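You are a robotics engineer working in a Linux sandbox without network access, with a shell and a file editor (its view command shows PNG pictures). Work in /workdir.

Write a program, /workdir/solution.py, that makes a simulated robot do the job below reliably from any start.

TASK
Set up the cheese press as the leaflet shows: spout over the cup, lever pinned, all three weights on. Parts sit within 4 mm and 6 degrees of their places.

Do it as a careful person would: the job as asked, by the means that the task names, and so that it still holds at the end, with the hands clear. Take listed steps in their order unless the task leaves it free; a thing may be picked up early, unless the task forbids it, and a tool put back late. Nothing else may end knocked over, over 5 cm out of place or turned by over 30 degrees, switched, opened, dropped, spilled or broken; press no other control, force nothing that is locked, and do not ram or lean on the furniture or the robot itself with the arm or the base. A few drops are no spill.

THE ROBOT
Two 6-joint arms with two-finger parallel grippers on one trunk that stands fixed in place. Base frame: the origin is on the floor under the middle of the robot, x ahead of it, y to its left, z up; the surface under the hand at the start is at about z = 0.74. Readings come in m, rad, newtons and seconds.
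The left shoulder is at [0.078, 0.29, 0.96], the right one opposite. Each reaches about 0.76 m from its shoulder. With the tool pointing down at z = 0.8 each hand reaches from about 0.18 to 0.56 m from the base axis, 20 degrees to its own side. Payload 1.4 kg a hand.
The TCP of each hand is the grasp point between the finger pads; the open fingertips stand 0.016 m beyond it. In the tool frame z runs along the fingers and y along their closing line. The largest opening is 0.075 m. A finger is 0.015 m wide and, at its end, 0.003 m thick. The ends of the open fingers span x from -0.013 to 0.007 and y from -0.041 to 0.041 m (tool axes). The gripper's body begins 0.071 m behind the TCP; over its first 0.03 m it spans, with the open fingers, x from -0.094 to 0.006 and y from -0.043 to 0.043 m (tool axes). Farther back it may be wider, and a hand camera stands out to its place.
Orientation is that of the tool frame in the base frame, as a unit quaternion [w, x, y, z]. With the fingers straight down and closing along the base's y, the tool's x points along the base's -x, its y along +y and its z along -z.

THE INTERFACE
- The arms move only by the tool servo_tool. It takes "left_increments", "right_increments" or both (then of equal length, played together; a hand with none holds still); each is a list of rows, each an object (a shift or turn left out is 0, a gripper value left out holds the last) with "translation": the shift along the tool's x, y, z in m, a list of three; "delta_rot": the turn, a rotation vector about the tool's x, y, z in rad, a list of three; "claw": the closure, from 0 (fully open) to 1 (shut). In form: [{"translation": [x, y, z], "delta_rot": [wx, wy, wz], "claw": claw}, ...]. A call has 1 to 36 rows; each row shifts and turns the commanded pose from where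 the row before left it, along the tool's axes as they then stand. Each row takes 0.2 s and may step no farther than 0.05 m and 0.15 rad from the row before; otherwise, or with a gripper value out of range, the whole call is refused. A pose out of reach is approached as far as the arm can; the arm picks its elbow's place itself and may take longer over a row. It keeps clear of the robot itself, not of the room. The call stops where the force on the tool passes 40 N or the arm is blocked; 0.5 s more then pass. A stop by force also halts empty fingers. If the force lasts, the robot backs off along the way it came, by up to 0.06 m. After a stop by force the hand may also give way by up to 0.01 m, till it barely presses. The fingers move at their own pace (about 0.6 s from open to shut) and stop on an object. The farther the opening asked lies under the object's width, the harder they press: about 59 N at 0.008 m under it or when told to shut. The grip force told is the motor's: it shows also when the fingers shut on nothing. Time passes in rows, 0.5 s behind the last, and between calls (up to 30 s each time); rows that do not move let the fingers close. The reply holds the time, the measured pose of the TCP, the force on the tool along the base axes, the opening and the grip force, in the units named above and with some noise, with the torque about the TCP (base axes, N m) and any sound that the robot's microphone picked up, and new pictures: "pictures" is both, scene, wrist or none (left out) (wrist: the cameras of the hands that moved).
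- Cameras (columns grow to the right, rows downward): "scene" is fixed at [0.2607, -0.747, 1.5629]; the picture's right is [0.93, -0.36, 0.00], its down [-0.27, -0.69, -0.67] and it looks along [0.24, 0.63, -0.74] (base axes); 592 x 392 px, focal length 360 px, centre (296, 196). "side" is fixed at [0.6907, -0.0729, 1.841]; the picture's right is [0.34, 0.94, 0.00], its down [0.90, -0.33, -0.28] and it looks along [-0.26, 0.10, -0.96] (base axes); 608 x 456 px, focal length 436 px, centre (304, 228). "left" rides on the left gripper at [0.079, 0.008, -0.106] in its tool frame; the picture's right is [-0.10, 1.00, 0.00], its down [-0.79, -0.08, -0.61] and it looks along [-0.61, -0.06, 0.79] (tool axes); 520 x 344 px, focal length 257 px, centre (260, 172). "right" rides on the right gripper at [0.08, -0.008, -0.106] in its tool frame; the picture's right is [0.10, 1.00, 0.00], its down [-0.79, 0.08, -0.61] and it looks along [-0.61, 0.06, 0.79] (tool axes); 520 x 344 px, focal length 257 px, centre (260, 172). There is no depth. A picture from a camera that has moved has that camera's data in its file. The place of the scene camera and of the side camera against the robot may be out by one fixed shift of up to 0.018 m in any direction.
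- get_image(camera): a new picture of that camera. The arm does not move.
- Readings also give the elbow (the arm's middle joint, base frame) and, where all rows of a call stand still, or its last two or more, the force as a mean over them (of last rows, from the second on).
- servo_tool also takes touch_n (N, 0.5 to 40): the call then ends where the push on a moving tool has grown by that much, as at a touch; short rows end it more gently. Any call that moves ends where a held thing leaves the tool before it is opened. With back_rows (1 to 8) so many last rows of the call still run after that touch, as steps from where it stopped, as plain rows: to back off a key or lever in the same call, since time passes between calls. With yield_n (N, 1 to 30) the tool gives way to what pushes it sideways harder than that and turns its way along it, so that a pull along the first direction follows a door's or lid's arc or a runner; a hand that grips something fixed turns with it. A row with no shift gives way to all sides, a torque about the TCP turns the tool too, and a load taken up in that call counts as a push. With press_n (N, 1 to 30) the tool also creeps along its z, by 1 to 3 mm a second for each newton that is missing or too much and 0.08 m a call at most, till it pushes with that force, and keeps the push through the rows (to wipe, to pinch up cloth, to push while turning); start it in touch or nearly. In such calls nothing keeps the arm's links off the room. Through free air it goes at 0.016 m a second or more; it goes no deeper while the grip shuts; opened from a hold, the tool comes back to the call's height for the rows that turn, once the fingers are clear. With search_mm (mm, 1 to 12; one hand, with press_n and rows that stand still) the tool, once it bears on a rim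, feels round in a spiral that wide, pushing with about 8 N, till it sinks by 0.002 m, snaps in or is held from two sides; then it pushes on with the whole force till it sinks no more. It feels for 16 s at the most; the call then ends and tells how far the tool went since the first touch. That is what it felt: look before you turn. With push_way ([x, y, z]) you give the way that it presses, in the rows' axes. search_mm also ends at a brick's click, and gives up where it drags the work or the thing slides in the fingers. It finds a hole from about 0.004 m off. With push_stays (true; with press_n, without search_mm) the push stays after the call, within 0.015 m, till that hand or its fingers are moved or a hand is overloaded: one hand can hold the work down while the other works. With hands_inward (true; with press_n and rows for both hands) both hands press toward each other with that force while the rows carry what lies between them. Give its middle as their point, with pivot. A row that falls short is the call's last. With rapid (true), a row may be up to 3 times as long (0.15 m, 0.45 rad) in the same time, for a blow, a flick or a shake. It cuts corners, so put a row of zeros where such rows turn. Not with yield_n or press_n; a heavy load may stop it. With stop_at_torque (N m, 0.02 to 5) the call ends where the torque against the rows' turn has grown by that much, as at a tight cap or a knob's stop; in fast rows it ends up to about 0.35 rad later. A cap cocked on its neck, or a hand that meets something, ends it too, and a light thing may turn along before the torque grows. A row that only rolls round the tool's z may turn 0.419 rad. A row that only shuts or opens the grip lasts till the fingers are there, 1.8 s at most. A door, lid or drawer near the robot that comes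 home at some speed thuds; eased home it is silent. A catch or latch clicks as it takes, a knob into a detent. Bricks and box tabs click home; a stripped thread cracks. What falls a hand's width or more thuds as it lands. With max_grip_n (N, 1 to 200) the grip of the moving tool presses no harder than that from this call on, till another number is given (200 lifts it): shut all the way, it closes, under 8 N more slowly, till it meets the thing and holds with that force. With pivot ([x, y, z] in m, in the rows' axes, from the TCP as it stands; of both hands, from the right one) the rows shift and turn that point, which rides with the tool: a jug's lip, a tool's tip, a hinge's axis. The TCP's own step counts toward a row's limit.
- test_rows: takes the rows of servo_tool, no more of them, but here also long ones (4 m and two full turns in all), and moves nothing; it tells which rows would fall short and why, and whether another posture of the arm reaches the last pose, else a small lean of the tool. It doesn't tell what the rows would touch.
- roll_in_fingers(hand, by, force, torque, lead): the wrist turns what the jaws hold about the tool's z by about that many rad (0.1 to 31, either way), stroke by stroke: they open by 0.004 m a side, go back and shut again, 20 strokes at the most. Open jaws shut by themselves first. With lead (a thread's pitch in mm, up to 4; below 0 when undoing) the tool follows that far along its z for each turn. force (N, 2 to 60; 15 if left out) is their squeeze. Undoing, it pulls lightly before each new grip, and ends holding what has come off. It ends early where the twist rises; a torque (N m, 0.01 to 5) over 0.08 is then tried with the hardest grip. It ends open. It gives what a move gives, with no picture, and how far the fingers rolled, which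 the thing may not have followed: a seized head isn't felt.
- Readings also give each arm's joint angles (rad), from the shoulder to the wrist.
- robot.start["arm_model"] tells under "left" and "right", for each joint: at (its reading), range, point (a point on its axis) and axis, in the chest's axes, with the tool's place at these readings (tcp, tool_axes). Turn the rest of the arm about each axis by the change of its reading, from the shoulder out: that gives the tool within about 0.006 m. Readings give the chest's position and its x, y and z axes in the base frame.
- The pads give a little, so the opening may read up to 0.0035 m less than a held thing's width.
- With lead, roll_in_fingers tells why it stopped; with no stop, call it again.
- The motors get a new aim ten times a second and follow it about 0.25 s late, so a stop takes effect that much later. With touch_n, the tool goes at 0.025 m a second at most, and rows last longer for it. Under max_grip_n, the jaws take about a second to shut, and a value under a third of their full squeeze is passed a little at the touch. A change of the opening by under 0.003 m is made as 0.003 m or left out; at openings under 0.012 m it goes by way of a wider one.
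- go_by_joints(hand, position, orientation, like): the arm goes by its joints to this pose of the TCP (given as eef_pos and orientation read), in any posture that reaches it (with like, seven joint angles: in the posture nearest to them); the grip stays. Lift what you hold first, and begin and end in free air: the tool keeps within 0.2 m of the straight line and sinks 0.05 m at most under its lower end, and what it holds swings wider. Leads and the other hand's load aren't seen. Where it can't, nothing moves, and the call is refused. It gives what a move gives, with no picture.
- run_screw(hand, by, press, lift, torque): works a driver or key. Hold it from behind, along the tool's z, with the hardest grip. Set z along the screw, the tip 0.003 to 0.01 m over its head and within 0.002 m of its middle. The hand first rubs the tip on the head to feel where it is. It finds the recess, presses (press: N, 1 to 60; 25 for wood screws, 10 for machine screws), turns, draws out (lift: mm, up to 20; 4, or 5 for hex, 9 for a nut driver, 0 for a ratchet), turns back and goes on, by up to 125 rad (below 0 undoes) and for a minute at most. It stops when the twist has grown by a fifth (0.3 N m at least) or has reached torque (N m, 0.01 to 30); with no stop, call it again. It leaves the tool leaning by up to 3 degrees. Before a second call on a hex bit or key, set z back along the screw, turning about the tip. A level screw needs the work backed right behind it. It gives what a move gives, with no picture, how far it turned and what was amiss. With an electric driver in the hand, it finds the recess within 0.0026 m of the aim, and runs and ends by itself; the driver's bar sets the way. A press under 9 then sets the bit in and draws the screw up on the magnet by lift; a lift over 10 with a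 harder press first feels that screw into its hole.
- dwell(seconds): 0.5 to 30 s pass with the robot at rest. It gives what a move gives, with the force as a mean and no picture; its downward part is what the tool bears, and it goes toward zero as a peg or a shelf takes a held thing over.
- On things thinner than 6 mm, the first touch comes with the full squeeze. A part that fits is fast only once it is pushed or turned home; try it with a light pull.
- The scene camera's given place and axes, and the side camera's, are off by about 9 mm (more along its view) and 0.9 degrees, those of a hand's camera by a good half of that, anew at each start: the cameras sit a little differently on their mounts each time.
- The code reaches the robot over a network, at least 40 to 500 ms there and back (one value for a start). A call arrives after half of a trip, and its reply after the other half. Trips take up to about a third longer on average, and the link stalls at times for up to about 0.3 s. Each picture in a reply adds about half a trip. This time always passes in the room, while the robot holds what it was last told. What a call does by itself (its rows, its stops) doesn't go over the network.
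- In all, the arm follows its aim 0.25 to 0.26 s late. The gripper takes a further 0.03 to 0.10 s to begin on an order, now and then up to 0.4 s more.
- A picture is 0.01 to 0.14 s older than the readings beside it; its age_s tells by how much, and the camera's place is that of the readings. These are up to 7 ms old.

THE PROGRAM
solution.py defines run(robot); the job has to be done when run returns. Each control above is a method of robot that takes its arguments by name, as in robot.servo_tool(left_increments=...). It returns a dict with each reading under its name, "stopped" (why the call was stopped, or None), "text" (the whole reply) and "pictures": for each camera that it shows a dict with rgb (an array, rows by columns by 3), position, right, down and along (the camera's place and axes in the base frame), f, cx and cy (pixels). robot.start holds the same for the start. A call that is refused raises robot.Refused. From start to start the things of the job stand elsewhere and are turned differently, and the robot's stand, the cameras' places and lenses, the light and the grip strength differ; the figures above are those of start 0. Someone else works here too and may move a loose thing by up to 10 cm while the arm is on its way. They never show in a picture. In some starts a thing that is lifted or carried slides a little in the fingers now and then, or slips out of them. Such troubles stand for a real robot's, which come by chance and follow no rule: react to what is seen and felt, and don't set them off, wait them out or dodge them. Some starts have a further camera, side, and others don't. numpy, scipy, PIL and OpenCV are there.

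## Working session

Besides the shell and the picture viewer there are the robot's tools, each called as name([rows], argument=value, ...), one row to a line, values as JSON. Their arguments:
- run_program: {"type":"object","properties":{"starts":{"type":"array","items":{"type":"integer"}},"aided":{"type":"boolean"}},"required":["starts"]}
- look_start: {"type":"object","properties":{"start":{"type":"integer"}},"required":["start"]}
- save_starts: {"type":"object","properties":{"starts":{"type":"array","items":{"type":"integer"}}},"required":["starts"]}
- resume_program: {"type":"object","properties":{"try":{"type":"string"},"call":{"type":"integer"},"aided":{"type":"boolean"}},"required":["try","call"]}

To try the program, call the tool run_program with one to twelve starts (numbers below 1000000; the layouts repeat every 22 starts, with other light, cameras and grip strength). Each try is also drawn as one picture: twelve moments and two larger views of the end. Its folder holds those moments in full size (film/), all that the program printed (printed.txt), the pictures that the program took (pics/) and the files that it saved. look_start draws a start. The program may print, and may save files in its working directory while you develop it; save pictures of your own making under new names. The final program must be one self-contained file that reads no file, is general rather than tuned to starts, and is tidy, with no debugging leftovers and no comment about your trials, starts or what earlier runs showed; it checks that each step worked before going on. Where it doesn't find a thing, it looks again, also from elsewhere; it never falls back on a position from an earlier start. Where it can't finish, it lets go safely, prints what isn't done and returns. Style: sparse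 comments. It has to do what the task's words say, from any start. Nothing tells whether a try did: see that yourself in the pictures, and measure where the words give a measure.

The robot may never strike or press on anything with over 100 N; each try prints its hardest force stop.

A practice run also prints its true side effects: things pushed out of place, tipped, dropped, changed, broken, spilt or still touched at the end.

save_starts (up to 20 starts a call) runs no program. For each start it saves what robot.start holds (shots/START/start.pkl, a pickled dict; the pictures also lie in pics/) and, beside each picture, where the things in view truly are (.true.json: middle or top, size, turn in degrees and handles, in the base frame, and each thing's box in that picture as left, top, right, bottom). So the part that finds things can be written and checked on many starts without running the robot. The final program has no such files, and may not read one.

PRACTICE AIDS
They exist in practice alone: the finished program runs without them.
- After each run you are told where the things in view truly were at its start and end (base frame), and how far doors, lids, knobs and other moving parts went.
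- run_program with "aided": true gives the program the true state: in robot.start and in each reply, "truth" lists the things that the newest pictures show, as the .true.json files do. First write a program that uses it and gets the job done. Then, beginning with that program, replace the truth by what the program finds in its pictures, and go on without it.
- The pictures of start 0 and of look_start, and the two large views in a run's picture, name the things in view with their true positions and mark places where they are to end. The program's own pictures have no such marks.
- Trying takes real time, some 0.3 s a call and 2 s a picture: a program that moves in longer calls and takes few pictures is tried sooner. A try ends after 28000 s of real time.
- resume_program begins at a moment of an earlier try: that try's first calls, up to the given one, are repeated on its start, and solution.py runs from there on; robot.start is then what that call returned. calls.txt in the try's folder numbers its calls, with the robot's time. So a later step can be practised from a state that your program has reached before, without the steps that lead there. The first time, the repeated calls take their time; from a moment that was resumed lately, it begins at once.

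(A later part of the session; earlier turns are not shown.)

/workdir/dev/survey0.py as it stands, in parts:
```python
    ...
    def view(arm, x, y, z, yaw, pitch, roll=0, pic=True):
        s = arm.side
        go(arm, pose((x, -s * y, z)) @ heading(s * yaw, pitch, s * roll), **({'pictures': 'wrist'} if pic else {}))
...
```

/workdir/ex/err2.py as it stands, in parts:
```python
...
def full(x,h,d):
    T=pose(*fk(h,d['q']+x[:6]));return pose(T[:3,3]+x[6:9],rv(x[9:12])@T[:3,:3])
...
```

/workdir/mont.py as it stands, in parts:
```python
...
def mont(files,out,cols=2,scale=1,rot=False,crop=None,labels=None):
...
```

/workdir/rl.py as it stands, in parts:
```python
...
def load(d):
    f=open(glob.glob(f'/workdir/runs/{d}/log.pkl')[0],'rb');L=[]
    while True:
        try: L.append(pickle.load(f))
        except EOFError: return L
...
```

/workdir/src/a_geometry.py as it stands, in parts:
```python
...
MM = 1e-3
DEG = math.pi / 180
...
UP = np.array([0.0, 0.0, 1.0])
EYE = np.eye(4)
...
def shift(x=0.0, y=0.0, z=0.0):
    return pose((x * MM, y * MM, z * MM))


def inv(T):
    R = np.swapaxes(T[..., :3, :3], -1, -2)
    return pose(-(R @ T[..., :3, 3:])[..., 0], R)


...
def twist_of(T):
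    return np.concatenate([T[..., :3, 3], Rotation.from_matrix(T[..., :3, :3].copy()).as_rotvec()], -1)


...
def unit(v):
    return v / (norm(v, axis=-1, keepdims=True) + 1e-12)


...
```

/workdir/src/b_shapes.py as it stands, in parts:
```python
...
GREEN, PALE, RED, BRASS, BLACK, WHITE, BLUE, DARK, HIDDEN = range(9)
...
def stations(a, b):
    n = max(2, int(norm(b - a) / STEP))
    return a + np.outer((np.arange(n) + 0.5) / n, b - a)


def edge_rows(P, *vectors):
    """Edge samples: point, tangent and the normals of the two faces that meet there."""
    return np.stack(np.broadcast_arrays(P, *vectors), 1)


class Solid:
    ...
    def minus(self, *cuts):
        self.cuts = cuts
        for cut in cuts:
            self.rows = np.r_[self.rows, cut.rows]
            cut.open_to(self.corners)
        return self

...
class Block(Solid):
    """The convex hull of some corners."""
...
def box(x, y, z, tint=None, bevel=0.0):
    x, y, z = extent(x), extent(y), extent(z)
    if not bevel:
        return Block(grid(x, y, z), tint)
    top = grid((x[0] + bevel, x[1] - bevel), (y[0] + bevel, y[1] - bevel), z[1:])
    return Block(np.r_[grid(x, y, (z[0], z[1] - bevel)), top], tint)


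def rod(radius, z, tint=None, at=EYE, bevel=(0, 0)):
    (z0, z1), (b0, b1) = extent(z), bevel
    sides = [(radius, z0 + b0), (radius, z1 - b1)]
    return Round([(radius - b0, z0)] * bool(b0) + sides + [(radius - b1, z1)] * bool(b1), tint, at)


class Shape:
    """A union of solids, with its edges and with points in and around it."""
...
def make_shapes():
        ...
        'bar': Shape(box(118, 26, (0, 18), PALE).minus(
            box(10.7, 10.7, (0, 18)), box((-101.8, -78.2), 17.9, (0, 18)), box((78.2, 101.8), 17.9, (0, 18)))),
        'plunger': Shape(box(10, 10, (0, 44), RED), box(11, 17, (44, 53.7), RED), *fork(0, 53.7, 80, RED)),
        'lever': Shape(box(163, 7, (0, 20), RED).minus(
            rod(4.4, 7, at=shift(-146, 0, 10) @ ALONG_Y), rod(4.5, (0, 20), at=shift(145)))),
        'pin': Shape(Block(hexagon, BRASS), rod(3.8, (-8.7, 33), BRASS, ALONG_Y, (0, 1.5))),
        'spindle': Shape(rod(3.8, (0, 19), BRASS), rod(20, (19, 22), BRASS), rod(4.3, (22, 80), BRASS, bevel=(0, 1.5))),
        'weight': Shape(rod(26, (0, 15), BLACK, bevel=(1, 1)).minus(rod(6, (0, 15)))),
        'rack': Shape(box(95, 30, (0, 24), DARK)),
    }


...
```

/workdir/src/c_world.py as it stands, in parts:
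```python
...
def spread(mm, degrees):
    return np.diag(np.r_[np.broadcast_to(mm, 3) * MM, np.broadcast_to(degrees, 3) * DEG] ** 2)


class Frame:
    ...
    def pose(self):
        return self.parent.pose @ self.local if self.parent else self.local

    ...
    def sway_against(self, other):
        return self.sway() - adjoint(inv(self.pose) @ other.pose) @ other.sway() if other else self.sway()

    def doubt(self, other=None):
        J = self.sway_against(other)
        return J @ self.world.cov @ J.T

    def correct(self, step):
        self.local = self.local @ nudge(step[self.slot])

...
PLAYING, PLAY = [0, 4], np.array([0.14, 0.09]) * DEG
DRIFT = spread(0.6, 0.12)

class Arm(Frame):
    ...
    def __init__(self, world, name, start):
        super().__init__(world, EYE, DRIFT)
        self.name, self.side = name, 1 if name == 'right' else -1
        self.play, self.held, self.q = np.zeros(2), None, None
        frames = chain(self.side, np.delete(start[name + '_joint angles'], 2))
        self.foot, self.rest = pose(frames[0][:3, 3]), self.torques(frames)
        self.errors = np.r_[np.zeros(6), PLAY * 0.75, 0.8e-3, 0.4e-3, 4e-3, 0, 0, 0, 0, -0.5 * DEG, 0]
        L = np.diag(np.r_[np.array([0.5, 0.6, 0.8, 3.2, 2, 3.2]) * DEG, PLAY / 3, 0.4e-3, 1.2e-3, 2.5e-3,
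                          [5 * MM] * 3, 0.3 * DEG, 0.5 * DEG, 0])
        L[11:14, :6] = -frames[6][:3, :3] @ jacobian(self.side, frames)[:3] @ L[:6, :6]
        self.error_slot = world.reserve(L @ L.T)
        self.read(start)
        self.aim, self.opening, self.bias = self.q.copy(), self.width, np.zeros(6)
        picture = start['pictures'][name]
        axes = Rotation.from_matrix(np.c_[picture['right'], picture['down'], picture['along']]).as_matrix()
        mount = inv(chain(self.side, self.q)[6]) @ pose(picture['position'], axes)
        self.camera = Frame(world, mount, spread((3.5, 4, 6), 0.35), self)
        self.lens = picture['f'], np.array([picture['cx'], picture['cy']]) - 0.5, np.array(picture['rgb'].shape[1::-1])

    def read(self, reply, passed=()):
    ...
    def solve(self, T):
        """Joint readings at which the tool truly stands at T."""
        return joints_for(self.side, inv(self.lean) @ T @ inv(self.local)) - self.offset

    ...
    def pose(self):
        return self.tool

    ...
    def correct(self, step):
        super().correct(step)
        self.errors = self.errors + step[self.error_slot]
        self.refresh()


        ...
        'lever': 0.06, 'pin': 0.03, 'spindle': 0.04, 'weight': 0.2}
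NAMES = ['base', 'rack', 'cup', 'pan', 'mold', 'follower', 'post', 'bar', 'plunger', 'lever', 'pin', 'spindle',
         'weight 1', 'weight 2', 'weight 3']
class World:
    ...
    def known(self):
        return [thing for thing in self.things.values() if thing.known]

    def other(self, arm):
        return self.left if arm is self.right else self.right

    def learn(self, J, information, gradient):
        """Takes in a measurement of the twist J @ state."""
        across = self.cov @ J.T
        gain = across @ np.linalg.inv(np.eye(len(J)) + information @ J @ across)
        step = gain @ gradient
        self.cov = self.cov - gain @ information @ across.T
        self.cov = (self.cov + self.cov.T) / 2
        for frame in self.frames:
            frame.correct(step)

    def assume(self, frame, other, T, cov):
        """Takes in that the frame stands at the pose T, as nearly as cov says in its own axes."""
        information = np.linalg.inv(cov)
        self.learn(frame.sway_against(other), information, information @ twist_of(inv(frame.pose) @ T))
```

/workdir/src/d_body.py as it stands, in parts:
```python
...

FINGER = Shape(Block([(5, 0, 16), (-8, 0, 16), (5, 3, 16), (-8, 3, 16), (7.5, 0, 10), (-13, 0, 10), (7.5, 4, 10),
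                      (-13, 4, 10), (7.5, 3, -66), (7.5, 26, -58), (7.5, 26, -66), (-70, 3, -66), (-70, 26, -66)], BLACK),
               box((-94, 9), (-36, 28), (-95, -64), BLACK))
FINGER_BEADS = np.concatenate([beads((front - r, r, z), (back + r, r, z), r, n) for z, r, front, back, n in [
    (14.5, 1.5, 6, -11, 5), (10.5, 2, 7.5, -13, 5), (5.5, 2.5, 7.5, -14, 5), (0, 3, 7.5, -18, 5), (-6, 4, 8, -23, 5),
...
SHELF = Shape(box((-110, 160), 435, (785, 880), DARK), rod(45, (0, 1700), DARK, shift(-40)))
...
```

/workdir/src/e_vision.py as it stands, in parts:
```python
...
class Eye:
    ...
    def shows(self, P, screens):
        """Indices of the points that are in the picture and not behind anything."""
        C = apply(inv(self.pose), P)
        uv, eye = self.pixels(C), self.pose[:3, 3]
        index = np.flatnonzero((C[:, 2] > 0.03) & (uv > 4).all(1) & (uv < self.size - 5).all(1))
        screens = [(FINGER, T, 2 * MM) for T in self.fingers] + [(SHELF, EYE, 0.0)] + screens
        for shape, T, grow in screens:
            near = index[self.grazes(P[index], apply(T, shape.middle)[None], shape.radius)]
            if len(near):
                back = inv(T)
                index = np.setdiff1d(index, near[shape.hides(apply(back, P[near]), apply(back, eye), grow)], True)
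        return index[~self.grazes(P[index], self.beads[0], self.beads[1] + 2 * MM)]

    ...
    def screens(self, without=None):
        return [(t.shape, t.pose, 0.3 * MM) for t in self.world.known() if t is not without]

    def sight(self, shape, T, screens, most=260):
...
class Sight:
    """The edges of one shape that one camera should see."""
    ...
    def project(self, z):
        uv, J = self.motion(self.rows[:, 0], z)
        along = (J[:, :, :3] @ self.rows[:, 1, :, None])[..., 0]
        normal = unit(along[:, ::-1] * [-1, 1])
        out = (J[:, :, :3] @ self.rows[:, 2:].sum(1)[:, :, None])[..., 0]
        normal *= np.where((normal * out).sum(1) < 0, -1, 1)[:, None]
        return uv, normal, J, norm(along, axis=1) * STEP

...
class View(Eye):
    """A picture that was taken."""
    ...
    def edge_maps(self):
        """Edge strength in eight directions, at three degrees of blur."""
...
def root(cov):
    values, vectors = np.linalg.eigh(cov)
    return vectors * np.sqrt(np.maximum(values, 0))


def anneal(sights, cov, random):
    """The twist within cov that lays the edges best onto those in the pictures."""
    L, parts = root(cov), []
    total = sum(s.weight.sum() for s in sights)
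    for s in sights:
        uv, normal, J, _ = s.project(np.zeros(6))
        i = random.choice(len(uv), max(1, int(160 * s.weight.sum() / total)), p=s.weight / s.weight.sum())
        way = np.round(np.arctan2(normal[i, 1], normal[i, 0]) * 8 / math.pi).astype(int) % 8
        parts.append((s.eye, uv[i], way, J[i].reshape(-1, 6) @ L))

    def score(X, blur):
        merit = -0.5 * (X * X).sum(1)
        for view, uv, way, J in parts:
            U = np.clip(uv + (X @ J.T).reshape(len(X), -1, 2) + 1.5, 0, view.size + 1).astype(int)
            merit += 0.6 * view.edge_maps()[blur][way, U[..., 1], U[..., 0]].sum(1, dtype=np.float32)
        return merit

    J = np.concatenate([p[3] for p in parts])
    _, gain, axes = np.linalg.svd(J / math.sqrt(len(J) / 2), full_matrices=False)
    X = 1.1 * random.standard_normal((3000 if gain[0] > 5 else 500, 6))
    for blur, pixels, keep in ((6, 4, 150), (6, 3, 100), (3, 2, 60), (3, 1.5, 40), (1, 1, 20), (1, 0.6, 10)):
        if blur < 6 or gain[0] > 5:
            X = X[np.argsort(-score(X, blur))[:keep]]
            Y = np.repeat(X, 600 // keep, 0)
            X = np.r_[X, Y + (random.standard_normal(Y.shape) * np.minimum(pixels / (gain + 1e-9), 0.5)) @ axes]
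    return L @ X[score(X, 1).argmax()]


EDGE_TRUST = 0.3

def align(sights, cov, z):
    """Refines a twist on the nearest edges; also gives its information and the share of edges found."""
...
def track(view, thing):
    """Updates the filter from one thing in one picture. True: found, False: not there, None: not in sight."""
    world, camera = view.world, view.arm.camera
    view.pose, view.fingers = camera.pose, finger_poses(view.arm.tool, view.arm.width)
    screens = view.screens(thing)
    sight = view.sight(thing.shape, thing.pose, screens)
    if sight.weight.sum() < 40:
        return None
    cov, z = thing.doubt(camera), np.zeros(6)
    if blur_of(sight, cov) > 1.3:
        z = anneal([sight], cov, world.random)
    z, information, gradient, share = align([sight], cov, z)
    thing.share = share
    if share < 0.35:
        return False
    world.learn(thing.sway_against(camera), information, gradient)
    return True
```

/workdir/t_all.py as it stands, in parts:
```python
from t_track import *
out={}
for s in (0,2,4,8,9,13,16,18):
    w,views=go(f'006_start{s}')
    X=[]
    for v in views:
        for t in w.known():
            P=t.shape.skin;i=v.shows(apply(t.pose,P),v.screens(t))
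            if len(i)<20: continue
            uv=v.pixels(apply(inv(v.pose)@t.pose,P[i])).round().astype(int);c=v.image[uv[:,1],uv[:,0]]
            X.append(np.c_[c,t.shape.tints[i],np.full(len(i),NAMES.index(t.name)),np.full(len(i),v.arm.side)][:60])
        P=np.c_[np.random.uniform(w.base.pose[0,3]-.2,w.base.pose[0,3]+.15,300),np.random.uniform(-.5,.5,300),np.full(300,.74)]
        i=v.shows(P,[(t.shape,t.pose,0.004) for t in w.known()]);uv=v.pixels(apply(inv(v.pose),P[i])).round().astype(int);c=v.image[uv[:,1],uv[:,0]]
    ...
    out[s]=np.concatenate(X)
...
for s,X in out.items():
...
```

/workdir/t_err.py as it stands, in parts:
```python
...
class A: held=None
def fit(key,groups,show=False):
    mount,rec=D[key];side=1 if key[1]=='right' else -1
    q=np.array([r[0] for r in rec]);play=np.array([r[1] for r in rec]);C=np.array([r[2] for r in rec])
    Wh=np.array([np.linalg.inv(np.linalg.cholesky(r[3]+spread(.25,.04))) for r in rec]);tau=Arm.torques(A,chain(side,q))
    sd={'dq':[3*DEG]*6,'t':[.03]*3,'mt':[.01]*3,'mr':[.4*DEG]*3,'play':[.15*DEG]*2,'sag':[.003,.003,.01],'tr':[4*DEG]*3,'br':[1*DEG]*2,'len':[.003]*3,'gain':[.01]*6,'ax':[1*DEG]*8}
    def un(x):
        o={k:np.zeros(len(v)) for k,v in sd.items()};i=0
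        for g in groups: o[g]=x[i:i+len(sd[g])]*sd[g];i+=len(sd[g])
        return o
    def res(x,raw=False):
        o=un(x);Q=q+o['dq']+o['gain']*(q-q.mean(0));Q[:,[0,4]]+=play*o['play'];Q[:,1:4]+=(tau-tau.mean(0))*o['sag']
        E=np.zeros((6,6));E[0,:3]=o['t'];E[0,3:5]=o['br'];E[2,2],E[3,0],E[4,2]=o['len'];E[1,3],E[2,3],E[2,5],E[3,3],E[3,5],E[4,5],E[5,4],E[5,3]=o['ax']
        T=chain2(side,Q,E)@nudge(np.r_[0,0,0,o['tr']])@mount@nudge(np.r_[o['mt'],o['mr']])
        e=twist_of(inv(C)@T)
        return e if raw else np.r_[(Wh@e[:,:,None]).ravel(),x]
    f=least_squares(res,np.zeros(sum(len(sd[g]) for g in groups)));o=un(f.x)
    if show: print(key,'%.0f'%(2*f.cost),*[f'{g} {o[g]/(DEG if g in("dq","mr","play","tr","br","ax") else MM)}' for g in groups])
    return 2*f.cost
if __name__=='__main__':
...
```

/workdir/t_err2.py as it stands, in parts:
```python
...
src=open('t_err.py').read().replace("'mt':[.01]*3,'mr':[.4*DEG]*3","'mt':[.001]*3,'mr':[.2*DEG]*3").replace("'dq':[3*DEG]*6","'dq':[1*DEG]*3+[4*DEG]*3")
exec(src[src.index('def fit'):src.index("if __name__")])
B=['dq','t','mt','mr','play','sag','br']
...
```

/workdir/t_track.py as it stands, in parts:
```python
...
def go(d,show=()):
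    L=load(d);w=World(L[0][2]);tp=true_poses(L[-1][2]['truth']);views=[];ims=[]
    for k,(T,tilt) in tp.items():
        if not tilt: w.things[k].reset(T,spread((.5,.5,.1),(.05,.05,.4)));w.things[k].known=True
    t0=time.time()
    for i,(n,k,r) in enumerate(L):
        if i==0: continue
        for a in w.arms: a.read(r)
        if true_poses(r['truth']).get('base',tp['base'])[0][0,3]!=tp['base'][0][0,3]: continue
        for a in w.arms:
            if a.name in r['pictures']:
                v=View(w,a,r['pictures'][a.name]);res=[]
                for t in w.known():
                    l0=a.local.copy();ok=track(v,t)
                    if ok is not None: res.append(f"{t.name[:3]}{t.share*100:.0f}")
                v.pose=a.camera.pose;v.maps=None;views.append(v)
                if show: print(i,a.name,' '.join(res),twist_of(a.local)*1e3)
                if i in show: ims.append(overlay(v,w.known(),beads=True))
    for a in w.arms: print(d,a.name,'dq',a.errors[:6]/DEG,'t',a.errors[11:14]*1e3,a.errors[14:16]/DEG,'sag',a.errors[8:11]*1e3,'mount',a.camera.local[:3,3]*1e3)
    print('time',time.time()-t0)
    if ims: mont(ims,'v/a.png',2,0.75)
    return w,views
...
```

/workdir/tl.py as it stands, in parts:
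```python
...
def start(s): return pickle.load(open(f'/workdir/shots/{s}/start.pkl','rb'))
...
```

```bash
cd /workdir && cat >> t_err2.py <<'EOF'
exec(src[src.index('def fit'):src.index("if __name__")].replace("return 2*f.cost","return res(f.x,True),np.array([np.sqrt(np.diag(r[3])) for r in rec])"))
for k in [(4,'left'),(16,'left')]:
    e,s=fit(k,B)
    for a,b in zip(e,s): print(a*1e3,'   ',b*1e3)
    print()
EOF
python t_err2.py | tail -32
```

```text
[ 0.23 -0.63 -0.   -1.15  0.58 -1.29]     [0.38 0.49 0.26 1.29 0.81 0.59]
[-0.83 -1.04 -0.01 -2.63  2.79  3.18]     [0.63 0.5  0.29 1.14 1.43 1.07]
[-0.47 -0.23  0.42 -0.22 -1.96 -0.87]     [0.27 0.21 0.3  0.73 0.64 0.88]
[-0.8  -0.12  0.01 -1.71 -0.6  -2.09]     [0.36 0.63 0.3  1.91 0.93 0.57]
[ 0.25 -0.85  0.15 -0.6  -0.53 -0.93]     [0.43 0.73 0.37 2.22 1.23 0.85]
[-1.38 -0.74 -0.22  0.15  3.51  2.44]     [0.54 0.58 0.24 1.66 1.22 0.8 ]
[-0.58 -1.99 -2.07 -0.97  2.63  0.39]     [0.53 0.6  0.38 1.43 0.98 0.78]
[-1.32 -0.2   0.44 -1.84  0.55  0.82]     [0.41 0.56 0.19 1.31 0.79 0.46]
[-0.5  -0.32 -1.   -1.83  0.53 -0.92]     [0.69 0.77 0.48 1.91 1.59 0.75]
[ 0.5  -0.33  0.76 -2.53 -0.89  2.22]     [0.59 0.76 0.65 1.49 1.41 0.83]
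[-0.57 -1.7   0.25 -3.21  2.7   0.34]     [0.73 1.13 0.92 3.43 1.99 1.66]
[-1.12 -0.1  -0.45  1.26 -1.89 -0.47]     [0.54 0.55 0.39 1.13 1.1  0.91]
[ 0.04  1.03  0.53  0.02 -0.07 -0.34]     [0.36 0.38 0.29 1.06 0.97 0.75]
[ 0.75 -0.07 -0.78  1.69  1.12  3.4 ]     [0.41 0.31 0.3  1.13 1.21 0.98]
[ 1.6   2.35  0.94  0.32 -0.56  0.24]     [0.26 0.26 0.33 0.97 0.62 0.9 ]

[-0.24 -0.1   0.14 -0.05  0.61 -0.47]     [0.5  0.74 0.28 1.68 0.93 0.64]
[-1.01 -0.52  0.78  0.13  0.41  3.2 ]     [0.8  0.88 0.54 1.71 1.67 1.49]
[ 0.48 -0.29  0.   -1.2  -2.25 -0.85]     [0.54 0.55 0.37 1.41 1.12 1.06]
[ 0.44 -0.68  0.45 -2.02 -0.71 -1.19]     [0.58 0.71 0.32 1.73 1.23 0.74]
[ 0.56 -2.44 -0.96 -3.2  -3.7   2.5 ]     [0.71 0.94 0.44 2.43 1.79 0.87]
[-1.69 -0.3   0.29 -0.63  5.32  0.79]     [0.82 0.64 0.33 1.63 1.61 0.92]
[-0.48 -0.7  -0.68 -1.22  3.04 -1.46]     [0.79 1.08 0.43 2.07 1.22 0.91]
[-0.01  0.55 -0.29  2.02 -1.11 -1.28]     [0.87 1.26 0.47 2.56 1.45 0.81]
[-1.    0.94 -0.06  1.04  0.67  5.05]     [0.87 1.01 0.76 1.89 1.6  0.87]
[ 2.59 -0.02  1.16  1.46 -3.26 -1.56]     [1.54 1.41 1.68 2.27 2.95 1.61]
[ 0.32  0.64 -2.33  1.06  1.74  1.22]     [1.03 1.93 1.52 3.43 2.45 3.15]
[-0.04 -0.03 -0.54 -1.29 -1.02  3.14]     [1.12 1.03 0.76 1.77 2.04 1.54]
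[ 0.28  1.97  0.88  2.97 -2.97 -0.19]     [0.59 0.77 0.55 1.75 1.54 0.81]
[-2.39 -1.16 -0.61 -5.5   5.69  2.99]     [1.16 0.86 0.48 2.   2.62 1.78]
[ 1.45  1.26  0.15  3.66  0.16 -2.39]     [0.51 0.7  0.41 1.9  1.12 0.83]
```

```bash
cd /workdir && python - <<'EOF'
import re
p='src/d_body.py';s=open(p).read()
a=s.index('FINGER = Shape');b=s.index('FINGER_BEADS =')
s=s[:a]+'''FINGER = Shape(Block([(7, 0, 15), (-8, 0, 13.5), (7, 2, 14), (8, 6.3, -15), (8, 0, -15), (-28, 0, -15)], BLACK),
               Block([(8, 6.3, -15), (8, 0, -15), (-28, 0, -15), (9.5, 19.5, -51), (9.5, 19.5, -71), (9.5, 0, -71),
                      (-66, 0, -71), (-66, 19.5, -71)], BLACK), box((-94, 9), (-36, 20), (-95, -70), BLACK))
FINGER_OUTLINE = np.array([(-40, 0, -35), (-7.9, 0, 13.2), (5.2, 0, 14.7), (6.9, 2.1, 13.4), (8, 6.3, -15.1),
                           (9.7, 19.5, -51.1)]) * MM
'''+s[b:]
open(p,'w').write(s)
p='src/c_world.py';s=open(p).read()
s=s.replace("DRIFT = spread(0.6, 0.12)","DRIFT = spread(0.85, 0.14)")
s=s.replace("np.array([0.5, 0.6, 0.8, 3.2, 2, 3.2]) * DEG, PLAY / 3, 0.4e-3, 1.2e-3, 2.5e-3,\n                          [5 * MM] * 3","np.array([0.5, 0.6, 0.9, 3.8, 2.2, 3.8]) * DEG, PLAY / 3, 0.4e-3, 1.2e-3, 3e-3,\n                          [6 * MM] * 3")
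s=s.replace("spread((3.5, 4, 6), 0.35)","spread((3.5, 3.5, 6.5), 0.35)")
open(p,'w').write(s)
p='src/e_vision.py';s=open(p).read()
s=s.replace('''        screens = [(FINGER, T, 2 * MM) for T in self.fingers] + [(SHELF, EYE, 0.0)] + screens
''','')
s=s.replace('''        return [(t.shape, t.pose, 0.3 * MM) for t in self.world.known() if t is not without]
''','''        return ([(FINGER, T, 1.2 * MM) for T in self.fingers] + [(SHELF, EYE, 0.0)]
                + [(t.shape, t.pose, 0.3 * MM) for t in self.world.known() if t is not without])
''')
s=s.replace('''def anneal(sights, cov, random):''','''def anneal(sights, cov, random, tries=3000):''').replace("(3000 if gain[0] > 5 else 500, 6)","(tries if gain[0] > 5 else 500, 6)")
s+='''

class Jaws:
    """The outline of the open fingers, as a shape."""

    def __init__(self, width):
        rows = np.concatenate([edge_rows(stations(a, b), unit(b - a), UP, UP)
                               for a, b in zip(FINGER_OUTLINE, FINGER_OUTLINE[1:])])
        rows[:, 0, 1] += width / 2
        self.rows = np.r_[rows, rows * [1, -1, 1]]

    def features(self, eye):
        return self.rows, np.full(len(self.rows), 0.7), np.ones(len(self.rows), bool)


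def find_mount(view):
    """Learns from the fingers how the camera sits on the hand."""
    arm = view.arm
    sight = Sight(view, Jaws(arm.width), arm.tool, [], 260)
    cov = arm.doubt(arm.camera)
    z = anneal([sight], 2.5 * cov, view.world.random, 12000)
    z, information, gradient, share = align([sight], cov, z)
    if share > 0.6:
        view.world.learn(arm.sway_against(arm.camera), information, gradient)
    return share > 0.6
'''
open(p,'w').write(s)
s=open('t_track.py').read()
s=s.replace("    t0=time.time()\n","    t0=time.time()\n    for a in w.arms: assert find_mount(View(w,a,L[0][2]['pictures'][a.name]))\n")
open('t_track.py','w').write(s)
EOF
python - <<'EOF'
from dv import *
import tl,os
MO=pickle.load(open('/workdir/ex/mounts.pkl','rb'));E=[]
for s in sorted(int(d) for d in os.listdir('/workdir/shots')):
    st=tl.start(s);w=World(st)
    for a in w.arms:
        ok=find_mount(View(w,a,st['pictures'][a.name]));E.append(np.r_[ok,(a.camera.local-MO[s,a.name])[:3,3]*1e3])
E=np.array(E);print(E.mean(0),E.std(0),np.abs(E).max(0),np.sqrt(np.diag(a.camera.doubt(a)))*1e3)
EOF
python t_all.py | grep mount | cut -c1-200; python t_track.py 006_start4 1 | head -15
```

```text
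[ 1.    0.46  0.01 -0.78] [0.   0.08 0.11 0.09] [1.   0.78 0.26 0.94] [0.73 0.39 0.33 3.44 4.75 2.51]
006_start0 left dq [ 0.39  0.47  0.04 -0.65  1.94 -0.58] t [-3.19 -2.57 -2.68] [-0.21 -0.93] sag [0.73 0.2  3.89] mount [  87.94   10.48 -105.63]
006_start0 right dq [ 0.35  0.43  0.2  -4.28  1.66 -2.53] t [-16.83   4.67   2.86] [ 0.28 -0.52] sag [0.98 0.16 4.16] mount [  86.69   -6.31 -106.6 ]
006_start2 left dq [ 0.41 -0.3  -0.86 -4.09  1.32  2.67] t [-21.7    2.13  -2.2 ] [-0.04  0.19] sag [0.81 0.36 4.77] mount [  77.97   11.19 -106.74]
006_start2 right dq [-0.33  0.41  0.28 -2.56 -0.69  3.24] t [-9.68 -2.29  1.36] [-0.14 -0.74] sag [0.84 0.45 5.58] mount [  77.36   -7.51 -109.66]
006_start4 left dq [-0.81 -0.24  3.76  4.49 -1.33  0.76] t [32.08  1.24  7.8 ] [ 0.43 -0.05] sag [1.22 0.97 8.78] mount [ 75.79   1.61 -98.18]
006_start4 right dq [-0.25  0.49  0.39 -0.89 -0.82  2.78] t [-2.35 -2.02  1.47] [-0.26 -0.66] sag [0.52 0.41 5.03] mount [  78.32   -9.58 -104.01]
006_start8 left dq [-0.26  0.02 -0.11  1.92 -1.81  1.09] t [ 7.58  4.44 -5.23] [ 0.02 -0.56] sag [0.73 0.59 4.73] mount [  77.67    9.61 -107.42]
006_start8 right dq [-0.17  0.19 -0.25  1.39  0.15 -4.04] t [ 4.73  4.86 -1.51] [-0.22 -0.17] sag [0.66 0.45 5.85] mount [ 76.31  -4.34 -98.89]
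006_start9 left dq [-0.37  0.34 -0.02 -3.39 -1.38  0.96] t [-14.07   3.03  -1.55] [ 0.11 -0.82] sag [0.76 0.58 3.18] mount [  84.91   11.38 -114.78]
006_start9 right dq [-0.35  0.71  0.36  3.49 -1.39  3.77] t [15.44 -5.06 -3.01] [-0.31 -1.07] sag [0.78 0.63 7.24] mount [  81.8    -8.47 -113.31]
006_start13 left dq [-0.49  0.41  0.31  0.61 -1.77  0.27] t [ 4.04  2.41 -1.51] [ 0.21 -0.69] sag [0.62 0.43 4.02] mount [  82.69   11.46 -109.26]
006_start13 right dq [-0.26  0.12  0.02 -2.29 -1.13 -1.19] t [-9.06 -0.2   1.28] [-0.3  -0.35] sag [0.69 0.73 5.24] mount [  81.16   -4.09 -102.82]
006_start16 left dq [-0.47  0.47  0.44 -1.15 -2.31  2.56] t [-2.52  5.88  0.81] [ 0.38 -0.73] sag [0.83 0.66 5.21] mount [  85.9     4.29 -108.19]
006_start16 right dq [-0.08  0.18  0.48  0.03 -0.23  3.22] t [ 1.16 -1.64  1.05] [-0.29 -0.4 ] sag [0.72 0.44 5.22] mount [  84.07   -6.42 -107.94]
006_start18 left dq [ 0.34 -0.1   0.77 -3.12  1.98  0.87] t [-10.14  -1.97  -0.52] [-0.26 -0.65] sag [0.76 0.43 4.44] mount [  82.87    1.27 -107.33]
006_start18 right dq [ 0.17  0.64  0.51  1.06  1.72 -6.82] t [ 5.77  8.85 -1.89] [-0.31 -1.33] sag [0.61 0.55 4.79] mount [ 73.47 -10.34 -97.72]
3 left bas64 mol51 fol66 pos66 bar57 plu41 lev85 wei36 wei86 [ 0.12  0.46  0.81 -0.18  0.16 -0.06]
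4 left bas90 fol55 pos78 bar55 plu48 lev78 wei68 wei87 wei43 [ 1.63 -1.39  1.99 -0.27 -0.67 -0.19]
5 left bas85 fol77 pos69 bar88 plu86 lev87 wei94 wei96 wei74 [ 2.38 -0.61  1.18 -0.55 -4.14  0.39]
6 left bas88 pan49 mol52 pos72 pin88 [-0.18  0.66  1.87  3.69 -1.05  0.16]
7 left bas86 mol81 pos76 [-0.09  1.42  0.83  4.01 -0.55  0.8 ]
8 left bas91 pos79 bar88 lev92 [-0.67  0.75  2.07  0.97 -1.73 -0.48]
9 left bas49 fol29 pos48 bar43 lev14 wei61 wei40 wei42 [-0.31  0.99  1.67  0.52 -0.88  1.75]
10 left bas84 cup62 pan49 mol63 fol60 pos83 bar90 plu82 lev96 pin80 wei94 wei76 [-1.59  0.18  1.25  4.43 -1.62 -0.54]
11 left bas89 cup62 pan47 mol62 fol76 lev90 [-1.17 -0.94  1.11  2.82 -1.    2.18]
12 left bas80 cup69 pan61 mol67 pos65 pin71 [-0.38 -1.4   0.89  1.93 -1.23 -0.61]
13 left bas92 mol87 pin67 [ 1.22 -0.78  0.46  3.37  0.87  1.65]
14 left bas84 cup74 pan63 mol70 fol85 pos70 plu71 lev96 [ 0.28  0.38  1.02 -1.85 -1.01 -0.18]
15 left bas50 mol34 pos37 [-0.52 -0.    0.91 -0.14 -1.    0.54]
16 left bas78 pan54 mol81 pin78 [-1.13 -0.45  1.89  6.27 -1.46 -1.4 ]
17 left bas40 pos28 plu43 lev13 [-0.9   0.68  2.51  0.39 -1.15 -0.25]
```

```bash
cd /workdir && python - <<'EOF'
from t_track import *
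w,V=go('006_start4')
pickle.dump([(v.pose,v.f,v.centre) for v in V],open('/tmp/v4.pkl','wb'))
ims=[cv2.resize(np.ascontiguousarray(V[i].rgb[::-1,::-1]),None,fx=1.5,fy=1.5,interpolation=cv2.INTER_CUBIC) for i in (3,4,15,18,24,27)]
mont(ims,'v/a.png',2,1)
EOF
```

```text
006_start4 left dq [-0.81 -0.24  3.76  4.49 -1.33  0.76] t [32.08  1.24  7.8 ] [ 0.43 -0.05] sag [1.22 0.97 8.78] mount [ 75.79   1.61 -98.18]
006_start4 right dq [-0.25  0.49  0.39 -0.89 -0.82  2.78] t [-2.35 -2.02  1.47] [-0.26 -0.66] sag [0.52 0.41 5.03] mount [  78.32   -9.58 -104.01]
time 2.658588409423828
```

View /workdir/v/a.png

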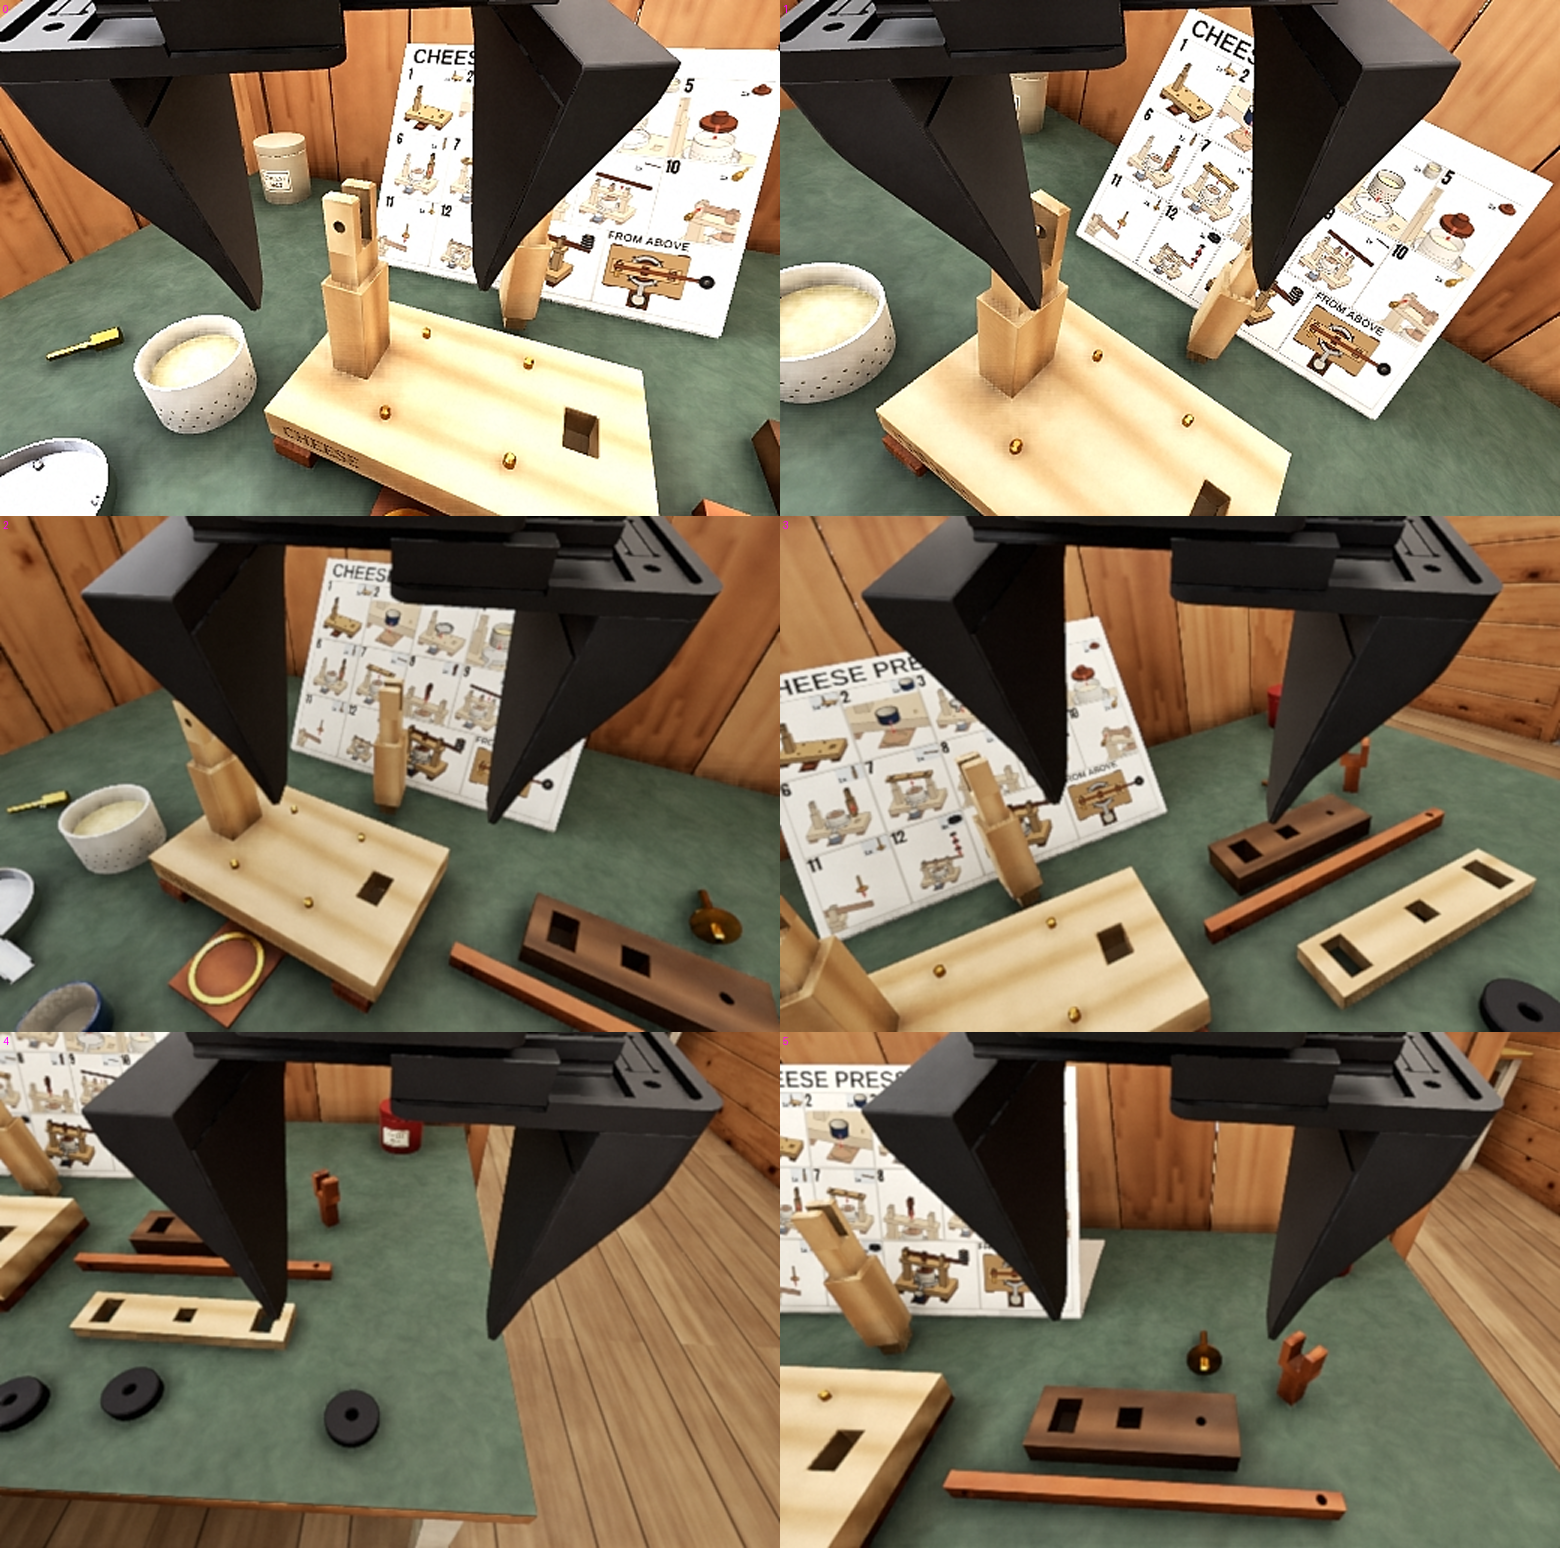

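```bash
cd /workdir && python - <<'EOF'
p='src/c_world.py';s=open(p).read()
a=s.index('    def learn(');b=s.index('    def assume(')
s=s[:a]+'''    def learn(self, frame, other, information, gradient):
        """Takes in a measurement of the frame's twist against another frame, or against the room."""
        def relative():
            return inv(other.pose) @ frame.pose if other else frame.pose

        before, total = relative(), np.zeros(len(self.cov))
        for _ in range(4):
            J = frame.sway_against(other)
            across = self.cov @ J.T
            gain = across @ np.linalg.inv(np.eye(6) + information @ J @ across)
            step = gain @ (gradient - information @ (twist_of(inv(before) @ relative()) - J @ total)) - total
            total += step
            for each in self.frames:
                each.correct(step)
            if np.abs(step).max() < 0.004:
                break
        self.cov = self.cov - gain @ information @ across.T
        self.cov = (self.cov + self.cov.T) / 2

'''+s[b:]
s=s.replace("self.learn(frame.sway_against(other), information, information @","self.learn(frame, other, information, information @")
open(p,'w').write(s)
p='src/e_vision.py';s=open(p).read()
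s=s.replace("world.learn(thing.sway_against(camera), information","world.learn(thing, camera, information").replace("learn(arm.sway_against(arm.camera), information","learn(arm, arm.camera, information")
a=s.index('def anneal(');b=s.index('EDGE_TRUST =')
s=s[:a]+'''def anneal(sights, cov, random, tries=3000):
    """The twist within cov that lays the edges best onto those in the pictures."""
    L, total = root(cov), sum(s.weight.sum() for s in sights)
    picks = [random.choice(len(s.rows), max(1, int(160 * s.weight.sum() / total)), p=s.weight / s.weight.sum())
             for s in sights]

    def linear(x):
        for s, i in zip(sights, picks):
            uv, normal, J, _ = s.project(L @ x)
            way = np.round(np.arctan2(normal[i, 1], normal[i, 0]) * 8 / math.pi).astype(int) % 8
            yield s.eye, uv[i] - J[i] @ L @ x, way, J[i].reshape(-1, 6) @ L

    def score(X, blur):
        merit = -0.5 * (X * X).sum(1)
        for view, uv, way, J in parts:
            U = np.clip(uv + (X @ J.T).reshape(len(X), -1, 2) + 1.5, 0, view.size + 1).astype(int)
            merit += 0.6 * view.edge_maps()[blur][way, U[..., 1], U[..., 0]].sum(1, dtype=np.float32)
        return merit

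    parts = list(linear(np.zeros(6)))
    J = np.concatenate([p[3] for p in parts])
    _, gain, axes = np.linalg.svd(J / math.sqrt(len(J) / 2), full_matrices=False)
    X = 1.2 * random.standard_normal((int(tries * np.clip(gain[0] / 10, 0.2, 4)), 6))
    for blur, pixels, keep in ((6, 4, 150), (6, 3, 100), (3, 2, 60), (3, 1.5, 40), (1, 1, 20), (1, 0.6, 10)):
        if blur < 6 or gain[0] > 4:
            X = X[np.argsort(-score(X, blur))[:keep]]
            if gain[0] > 10 and blur == 3:
                parts = list(linear(X[0]))
            Y = np.repeat(X, 600 // keep, 0)
            X = np.r_[X, Y + (random.standard_normal(Y.shape) * np.minimum(pixels / (gain + 1e-9), 0.5)) @ axes]
    return L @ X[score(X, 1).argmax()]


'''+s[b:]
s=s.replace("view.world.random, 12000)","view.world.random, 8000)")
open(p,'w').write(s)
EOF
python t_track.py 006_start4 1 | head -15;python t_track.py 006_start4
python - <<'EOF'
from t_track import *
w,V=go('006_start4')
cell={3:(0,0),4:(780,0),15:(0,516),18:(780,516),24:(0,1032),27:(780,1032)}
def ray(i,p):
    v=V[i];u=v.size-(np.array(p)-cell[i]+.5)/1.5-.5;d=v.pose[:3,:3]@np.r_[(u-v.centre)/v.f,1];return v.pose[:3,3],unit(d)
def tri(*ps):
    rs=[ray(*p) for p in ps];A=sum(np.eye(3)-np.outer(d,d) for o,d in rs);return np.linalg.solve(A,sum((np.eye(3)-np.outer(d,d))@o for o,d in rs))*1e3
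def onz(i,p,z): o,d=ray(i,p);return (o+d*(z-o[2])/d[2])*1e3
print('leaf',tri((4,(1186,9)),(3,(407,43)),(15,(327,559))),tri((4,(1553,183)),(18,(1097,618)),(27,(1076,1065))),tri((4,(1372,418)),(3,(722,338)),(15,(556,831)),(18,(1167,812)),(27,(1081,1317))),tri((4,(1076,238)),(15,(292,749)),(18,(822,937))))
print('rack',tri((27,(1044,1386)),(15,(539,893)),(18,(1209,849))),tri((27,(1236,1391)),(18,(1338,795))),onz(27,(1027,1458),.74),onz(27,(1238,1469),.74))
for p in [(1044,1386),(1236,1391),(1240,1458),(1024,1448),(1056,1398),(1082,1399),(1074,1432),(1047,1431),(1119,1407),(1143,1408),(1142,1429),(1116,1428),(1201,1421)]: print(onz(27,p,.764))
print('tin',tri((3,(280,140)),(4,(1018,72))),onz(3,(285,197),.74),onz(24,(400,1148),.74),'table',onz(24,(533,1514),.74),onz(24,(466,1122),.74),onz(24,(10,1492),.74),onz(27,(1200,1230),.74),onz(3,(100,265),.74),onz(3,(330,180),.74),'stand',onz(27,(1105,1240),.74))
EOF
```

```text
3 left bas78 mol86 fol79 pos84 bar77 plu81 lev93 wei93 wei96 [ 0.1   0.43  0.11  0.06  0.34 -0.03]
4 left bas91 fol79 pos76 bar77 plu90 lev94 wei96 wei96 wei96 [ 0.36  0.45  0.14  2.02  0.54 -0.8 ]
5 left bas87 fol80 pos78 bar92 plu86 lev87 wei94 wei97 wei97 [ 0.26  0.12 -0.26  0.01  0.29 -0.45]
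6 left bas88 pan77 mol74 pos75 pin86 [-0.65  0.07  0.37  0.66 -0.2  -0.08]
7 left bas87 mol89 pos78 [-0.35 -0.13 -0.25 -0.06  0.03  0.09]
8 left bas91 pos79 bar92 lev94 [-0.48  0.29  0.12  2.27 -0.23  0.42]
9 left bas89 fol75 pos78 bar92 lev94 wei97 wei96 wei96 [-0.53 -0.13  0.41  2.15 -0.11  0.82]
10 left bas85 cup62 pan68 mol75 fol82 pos82 bar91 plu90 lev95 pin81 wei95 wei97 [-0.8   0.25 -0.02  2.75 -1.82 -0.55]
11 left bas89 cup64 pan68 mol75 fol85 lev89 [-0.99  0.01  0.53  0.53 -0.99 -0.02]
12 left bas82 cup67 pan66 mol68 pos64 pin68 [-0.29 -0.02  0.18  0.86 -0.06 -1.51]
13 left bas91 mol86 pin68 [ 0.   -0.08 -0.14  2.9   0.94  0.62]
14 left bas86 cup74 pan69 mol71 fol88 pos71 plu73 lev98 [-0.    0.88  0.16 -1.54 -0.43 -0.25]
15 left bas86 mol76 pos71 pin75 [ 1.7   0.09  0.66 -0.17 -0.87 -0.02]
16 left bas81 pan76 mol88 pin78 [-1.02 -1.25  0.52  4.75 -1.83 -1.55]
17 left bas84 pos75 plu85 lev80 [ 3.05 -1.84  0.69  0.03  0.08 -0.35]
006_start4 left dq [-0.99 -0.03 -0.59  8.63 -1.37  0.77] t [ 31.87   0.28 -12.78] [ 0.46 -0.2 ] sag [0.91 0.88 8.95] mount [ 76.     1.97 -98.67]
006_start4 right dq [-0.25  0.41  0.51 -0.97 -0.84  2.75] t [-2.02 -2.31  1.56] [-0.25 -0.65] sag [0.54 0.41 4.84] mount [  78.33   -9.61 -104.  ]
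time 2.8505752086639404
006_start4 left dq [-0.99 -0.03 -0.59  8.63 -1.37  0.77] t [ 31.87   0.28 -12.78] [ 0.46 -0.2 ] sag [0.91 0.88 8.95] mount [ 76.     1.97 -98.67]
006_start4 right dq [-0.25  0.41  0.51 -0.97 -0.84  2.75] t [-2.02 -2.31  1.56] [-0.25 -0.65] sag [0.54 0.41 4.84] mount [  78.33   -9.61 -104.  ]
time 2.978394031524658
leaf [ 869.57  250.04 1004.24] [ 891.66 -168.64 1004.09] [ 740.44 -173.92  741.09] [709.76 232.55 758.66]
rack [ 610.87 -170.8   765.01] [ 606.39 -361.57  771.05] [ 550.12 -167.66  740.  ] [ 551.12 -361.29  740.  ]
[ 612.96 -168.73  764.  ]
[ 618.25 -362.    764.  ]
[ 548.79 -360.1   764.  ]
[ 546.88 -171.72  764.  ]
[ 599.56 -184.91  764.  ]
[ 599.91 -210.64  764.  ]
[ 564.58 -211.63  764.  ]
[ 564.13 -186.87  764.  ]
[ 593.04 -248.24  764.  ]
[ 593.29 -271.39  764.  ]
[ 571.17 -272.92  764.  ]
[ 570.78 -249.03  764.  ]
[ 582.54 -326.85  764.  ]
tin [745.75 381.8  893.69] [865.7  501.16 740.  ] [ 870.52 -520.4   740.  ] table [ 256.95 -646.27  740.  ] [ 993.61 -657.02  740.  ] [ 252.48 -208.82  740.  ] [ 975.66 -328.91  740.  ] [565.05 603.33 740.  ] [975.16 466.1  740.  ] stand [ 932.39 -168.17  740.  ]
```

```bash
cd /workdir && python - <<'EOF'
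p='src/b_shapes.py';s=open(p).read()
s=s.replace("""        'rack': Shape(box(95, 30, (0, 24), DARK)),
""","""        'rack': Shape(box(96, 33, (0, 25), DARK).minus(
            box((-80, -55), 18, (2, 25)), box((-17, 6), 11.5, (2, 25)), rod(4.5, (2, 25), at=shift(62)))),
        'leaflet': Shape(Block([(x, y + t, z) for x in (-210, 210) for y, z in ((0, 0), (151, 264)) for t in (0, 4)], WHITE)),
""")
open(p,'w').write(s)
p='src/c_world.py';s=open(p).read()
s=s.replace("NAMES = ['base', 'rack', ","NAMES = ['base', 'leaflet', 'rack', ")
open(p,'w').write(s)
EOF
python t_all.py >/dev/null; python - <<'EOF'
import pickle,numpy as np,cv2
D=pickle.load(open('/workdir/ex/colours.pkl','rb'))
im=np.full((900,1500,3),255,np.uint8)
col=[(0,160,0),(200,170,90),(220,0,0),(255,200,0),(0,0,0),(150,150,255),(0,0,255)]
A=[]
for s,X in D.items():
    for side in(-1,1):
        Y=X[X[:,5]==side];t=np.median(Y[Y[:,3]==0,:3],0);l=np.log((Y[:,:3]+4)/(t+4))
        A.append(np.c_[l[:,0]-l[:,1],l[:,2]-l[:,1],l[:,1],Y[:,3]]); print(s,side,np.log(t[[0,2]]/t[1]).round(2),t[1].round(),end='; ')
A=np.concatenate(A);A=A[np.random.permutation(len(A))];A=A[(A[:,3]>0)|(np.random.rand(len(A))<.15)][:40000]
for a,b,c,k in A:
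    cv2.circle(im,(int(150+a*450),int(250-b*450)),1,col[int(k)],-1);cv2.circle(im,(int(900+a*450),int(400-c*250)),1,col[int(k)],-1)
for x0,y0,sy in((150,250,450),(900,400,250)):
    for v in np.arange(-1.6,1.3,.2):
        if -.3<v: cv2.line(im,(int(x0+v*450),0),(int(x0+v*450),900),(200,200,200));cv2.putText(im,'%.1f'%v,(int(x0+v*450),890),0,.4,(0,0,0))
        cv2.line(im,(x0-120,int(y0-v*sy)),(x0+550,int(y0-v*sy)),(200,200,200));cv2.putText(im,'%.1f'%v,(x0-145,int(y0-v*sy)),0,.4,(0,0,0))
cv2.imwrite('/workdir/v/a.png',im[...,::-1])
EOF
```

```text
0 -1 [-0.1  -0.25] 98.0; 0 1 [-0.11 -0.23] 104.0; 2 -1 [-0.12 -0.25] 81.0; 2 1 [-0.1  -0.28] 70.0; 4 -1 [-0.08 -0.19] 122.0; 4 1 [-0.09 -0.21] 100.0; 8 -1 [-0.11 -0.21] 111.0; 8 1 [-0.08 -0.26] 101.0; 9 -1 [-0.1  -0.18] 115.0; 9 1 [-0.07 -0.2 ] 109.0; 13 -1 [-0.09 -0.23] 86.0; 13 1 [-0.07 -0.25] 89.0; 16 -1 [-0.11 -0.28] 83.0; 16 1 [-0.16 -0.27] 84.0; 18 -1 [-0.11 -0.26] 93.0; 18 1 [-0.07 -0.28] 86.0; 
```

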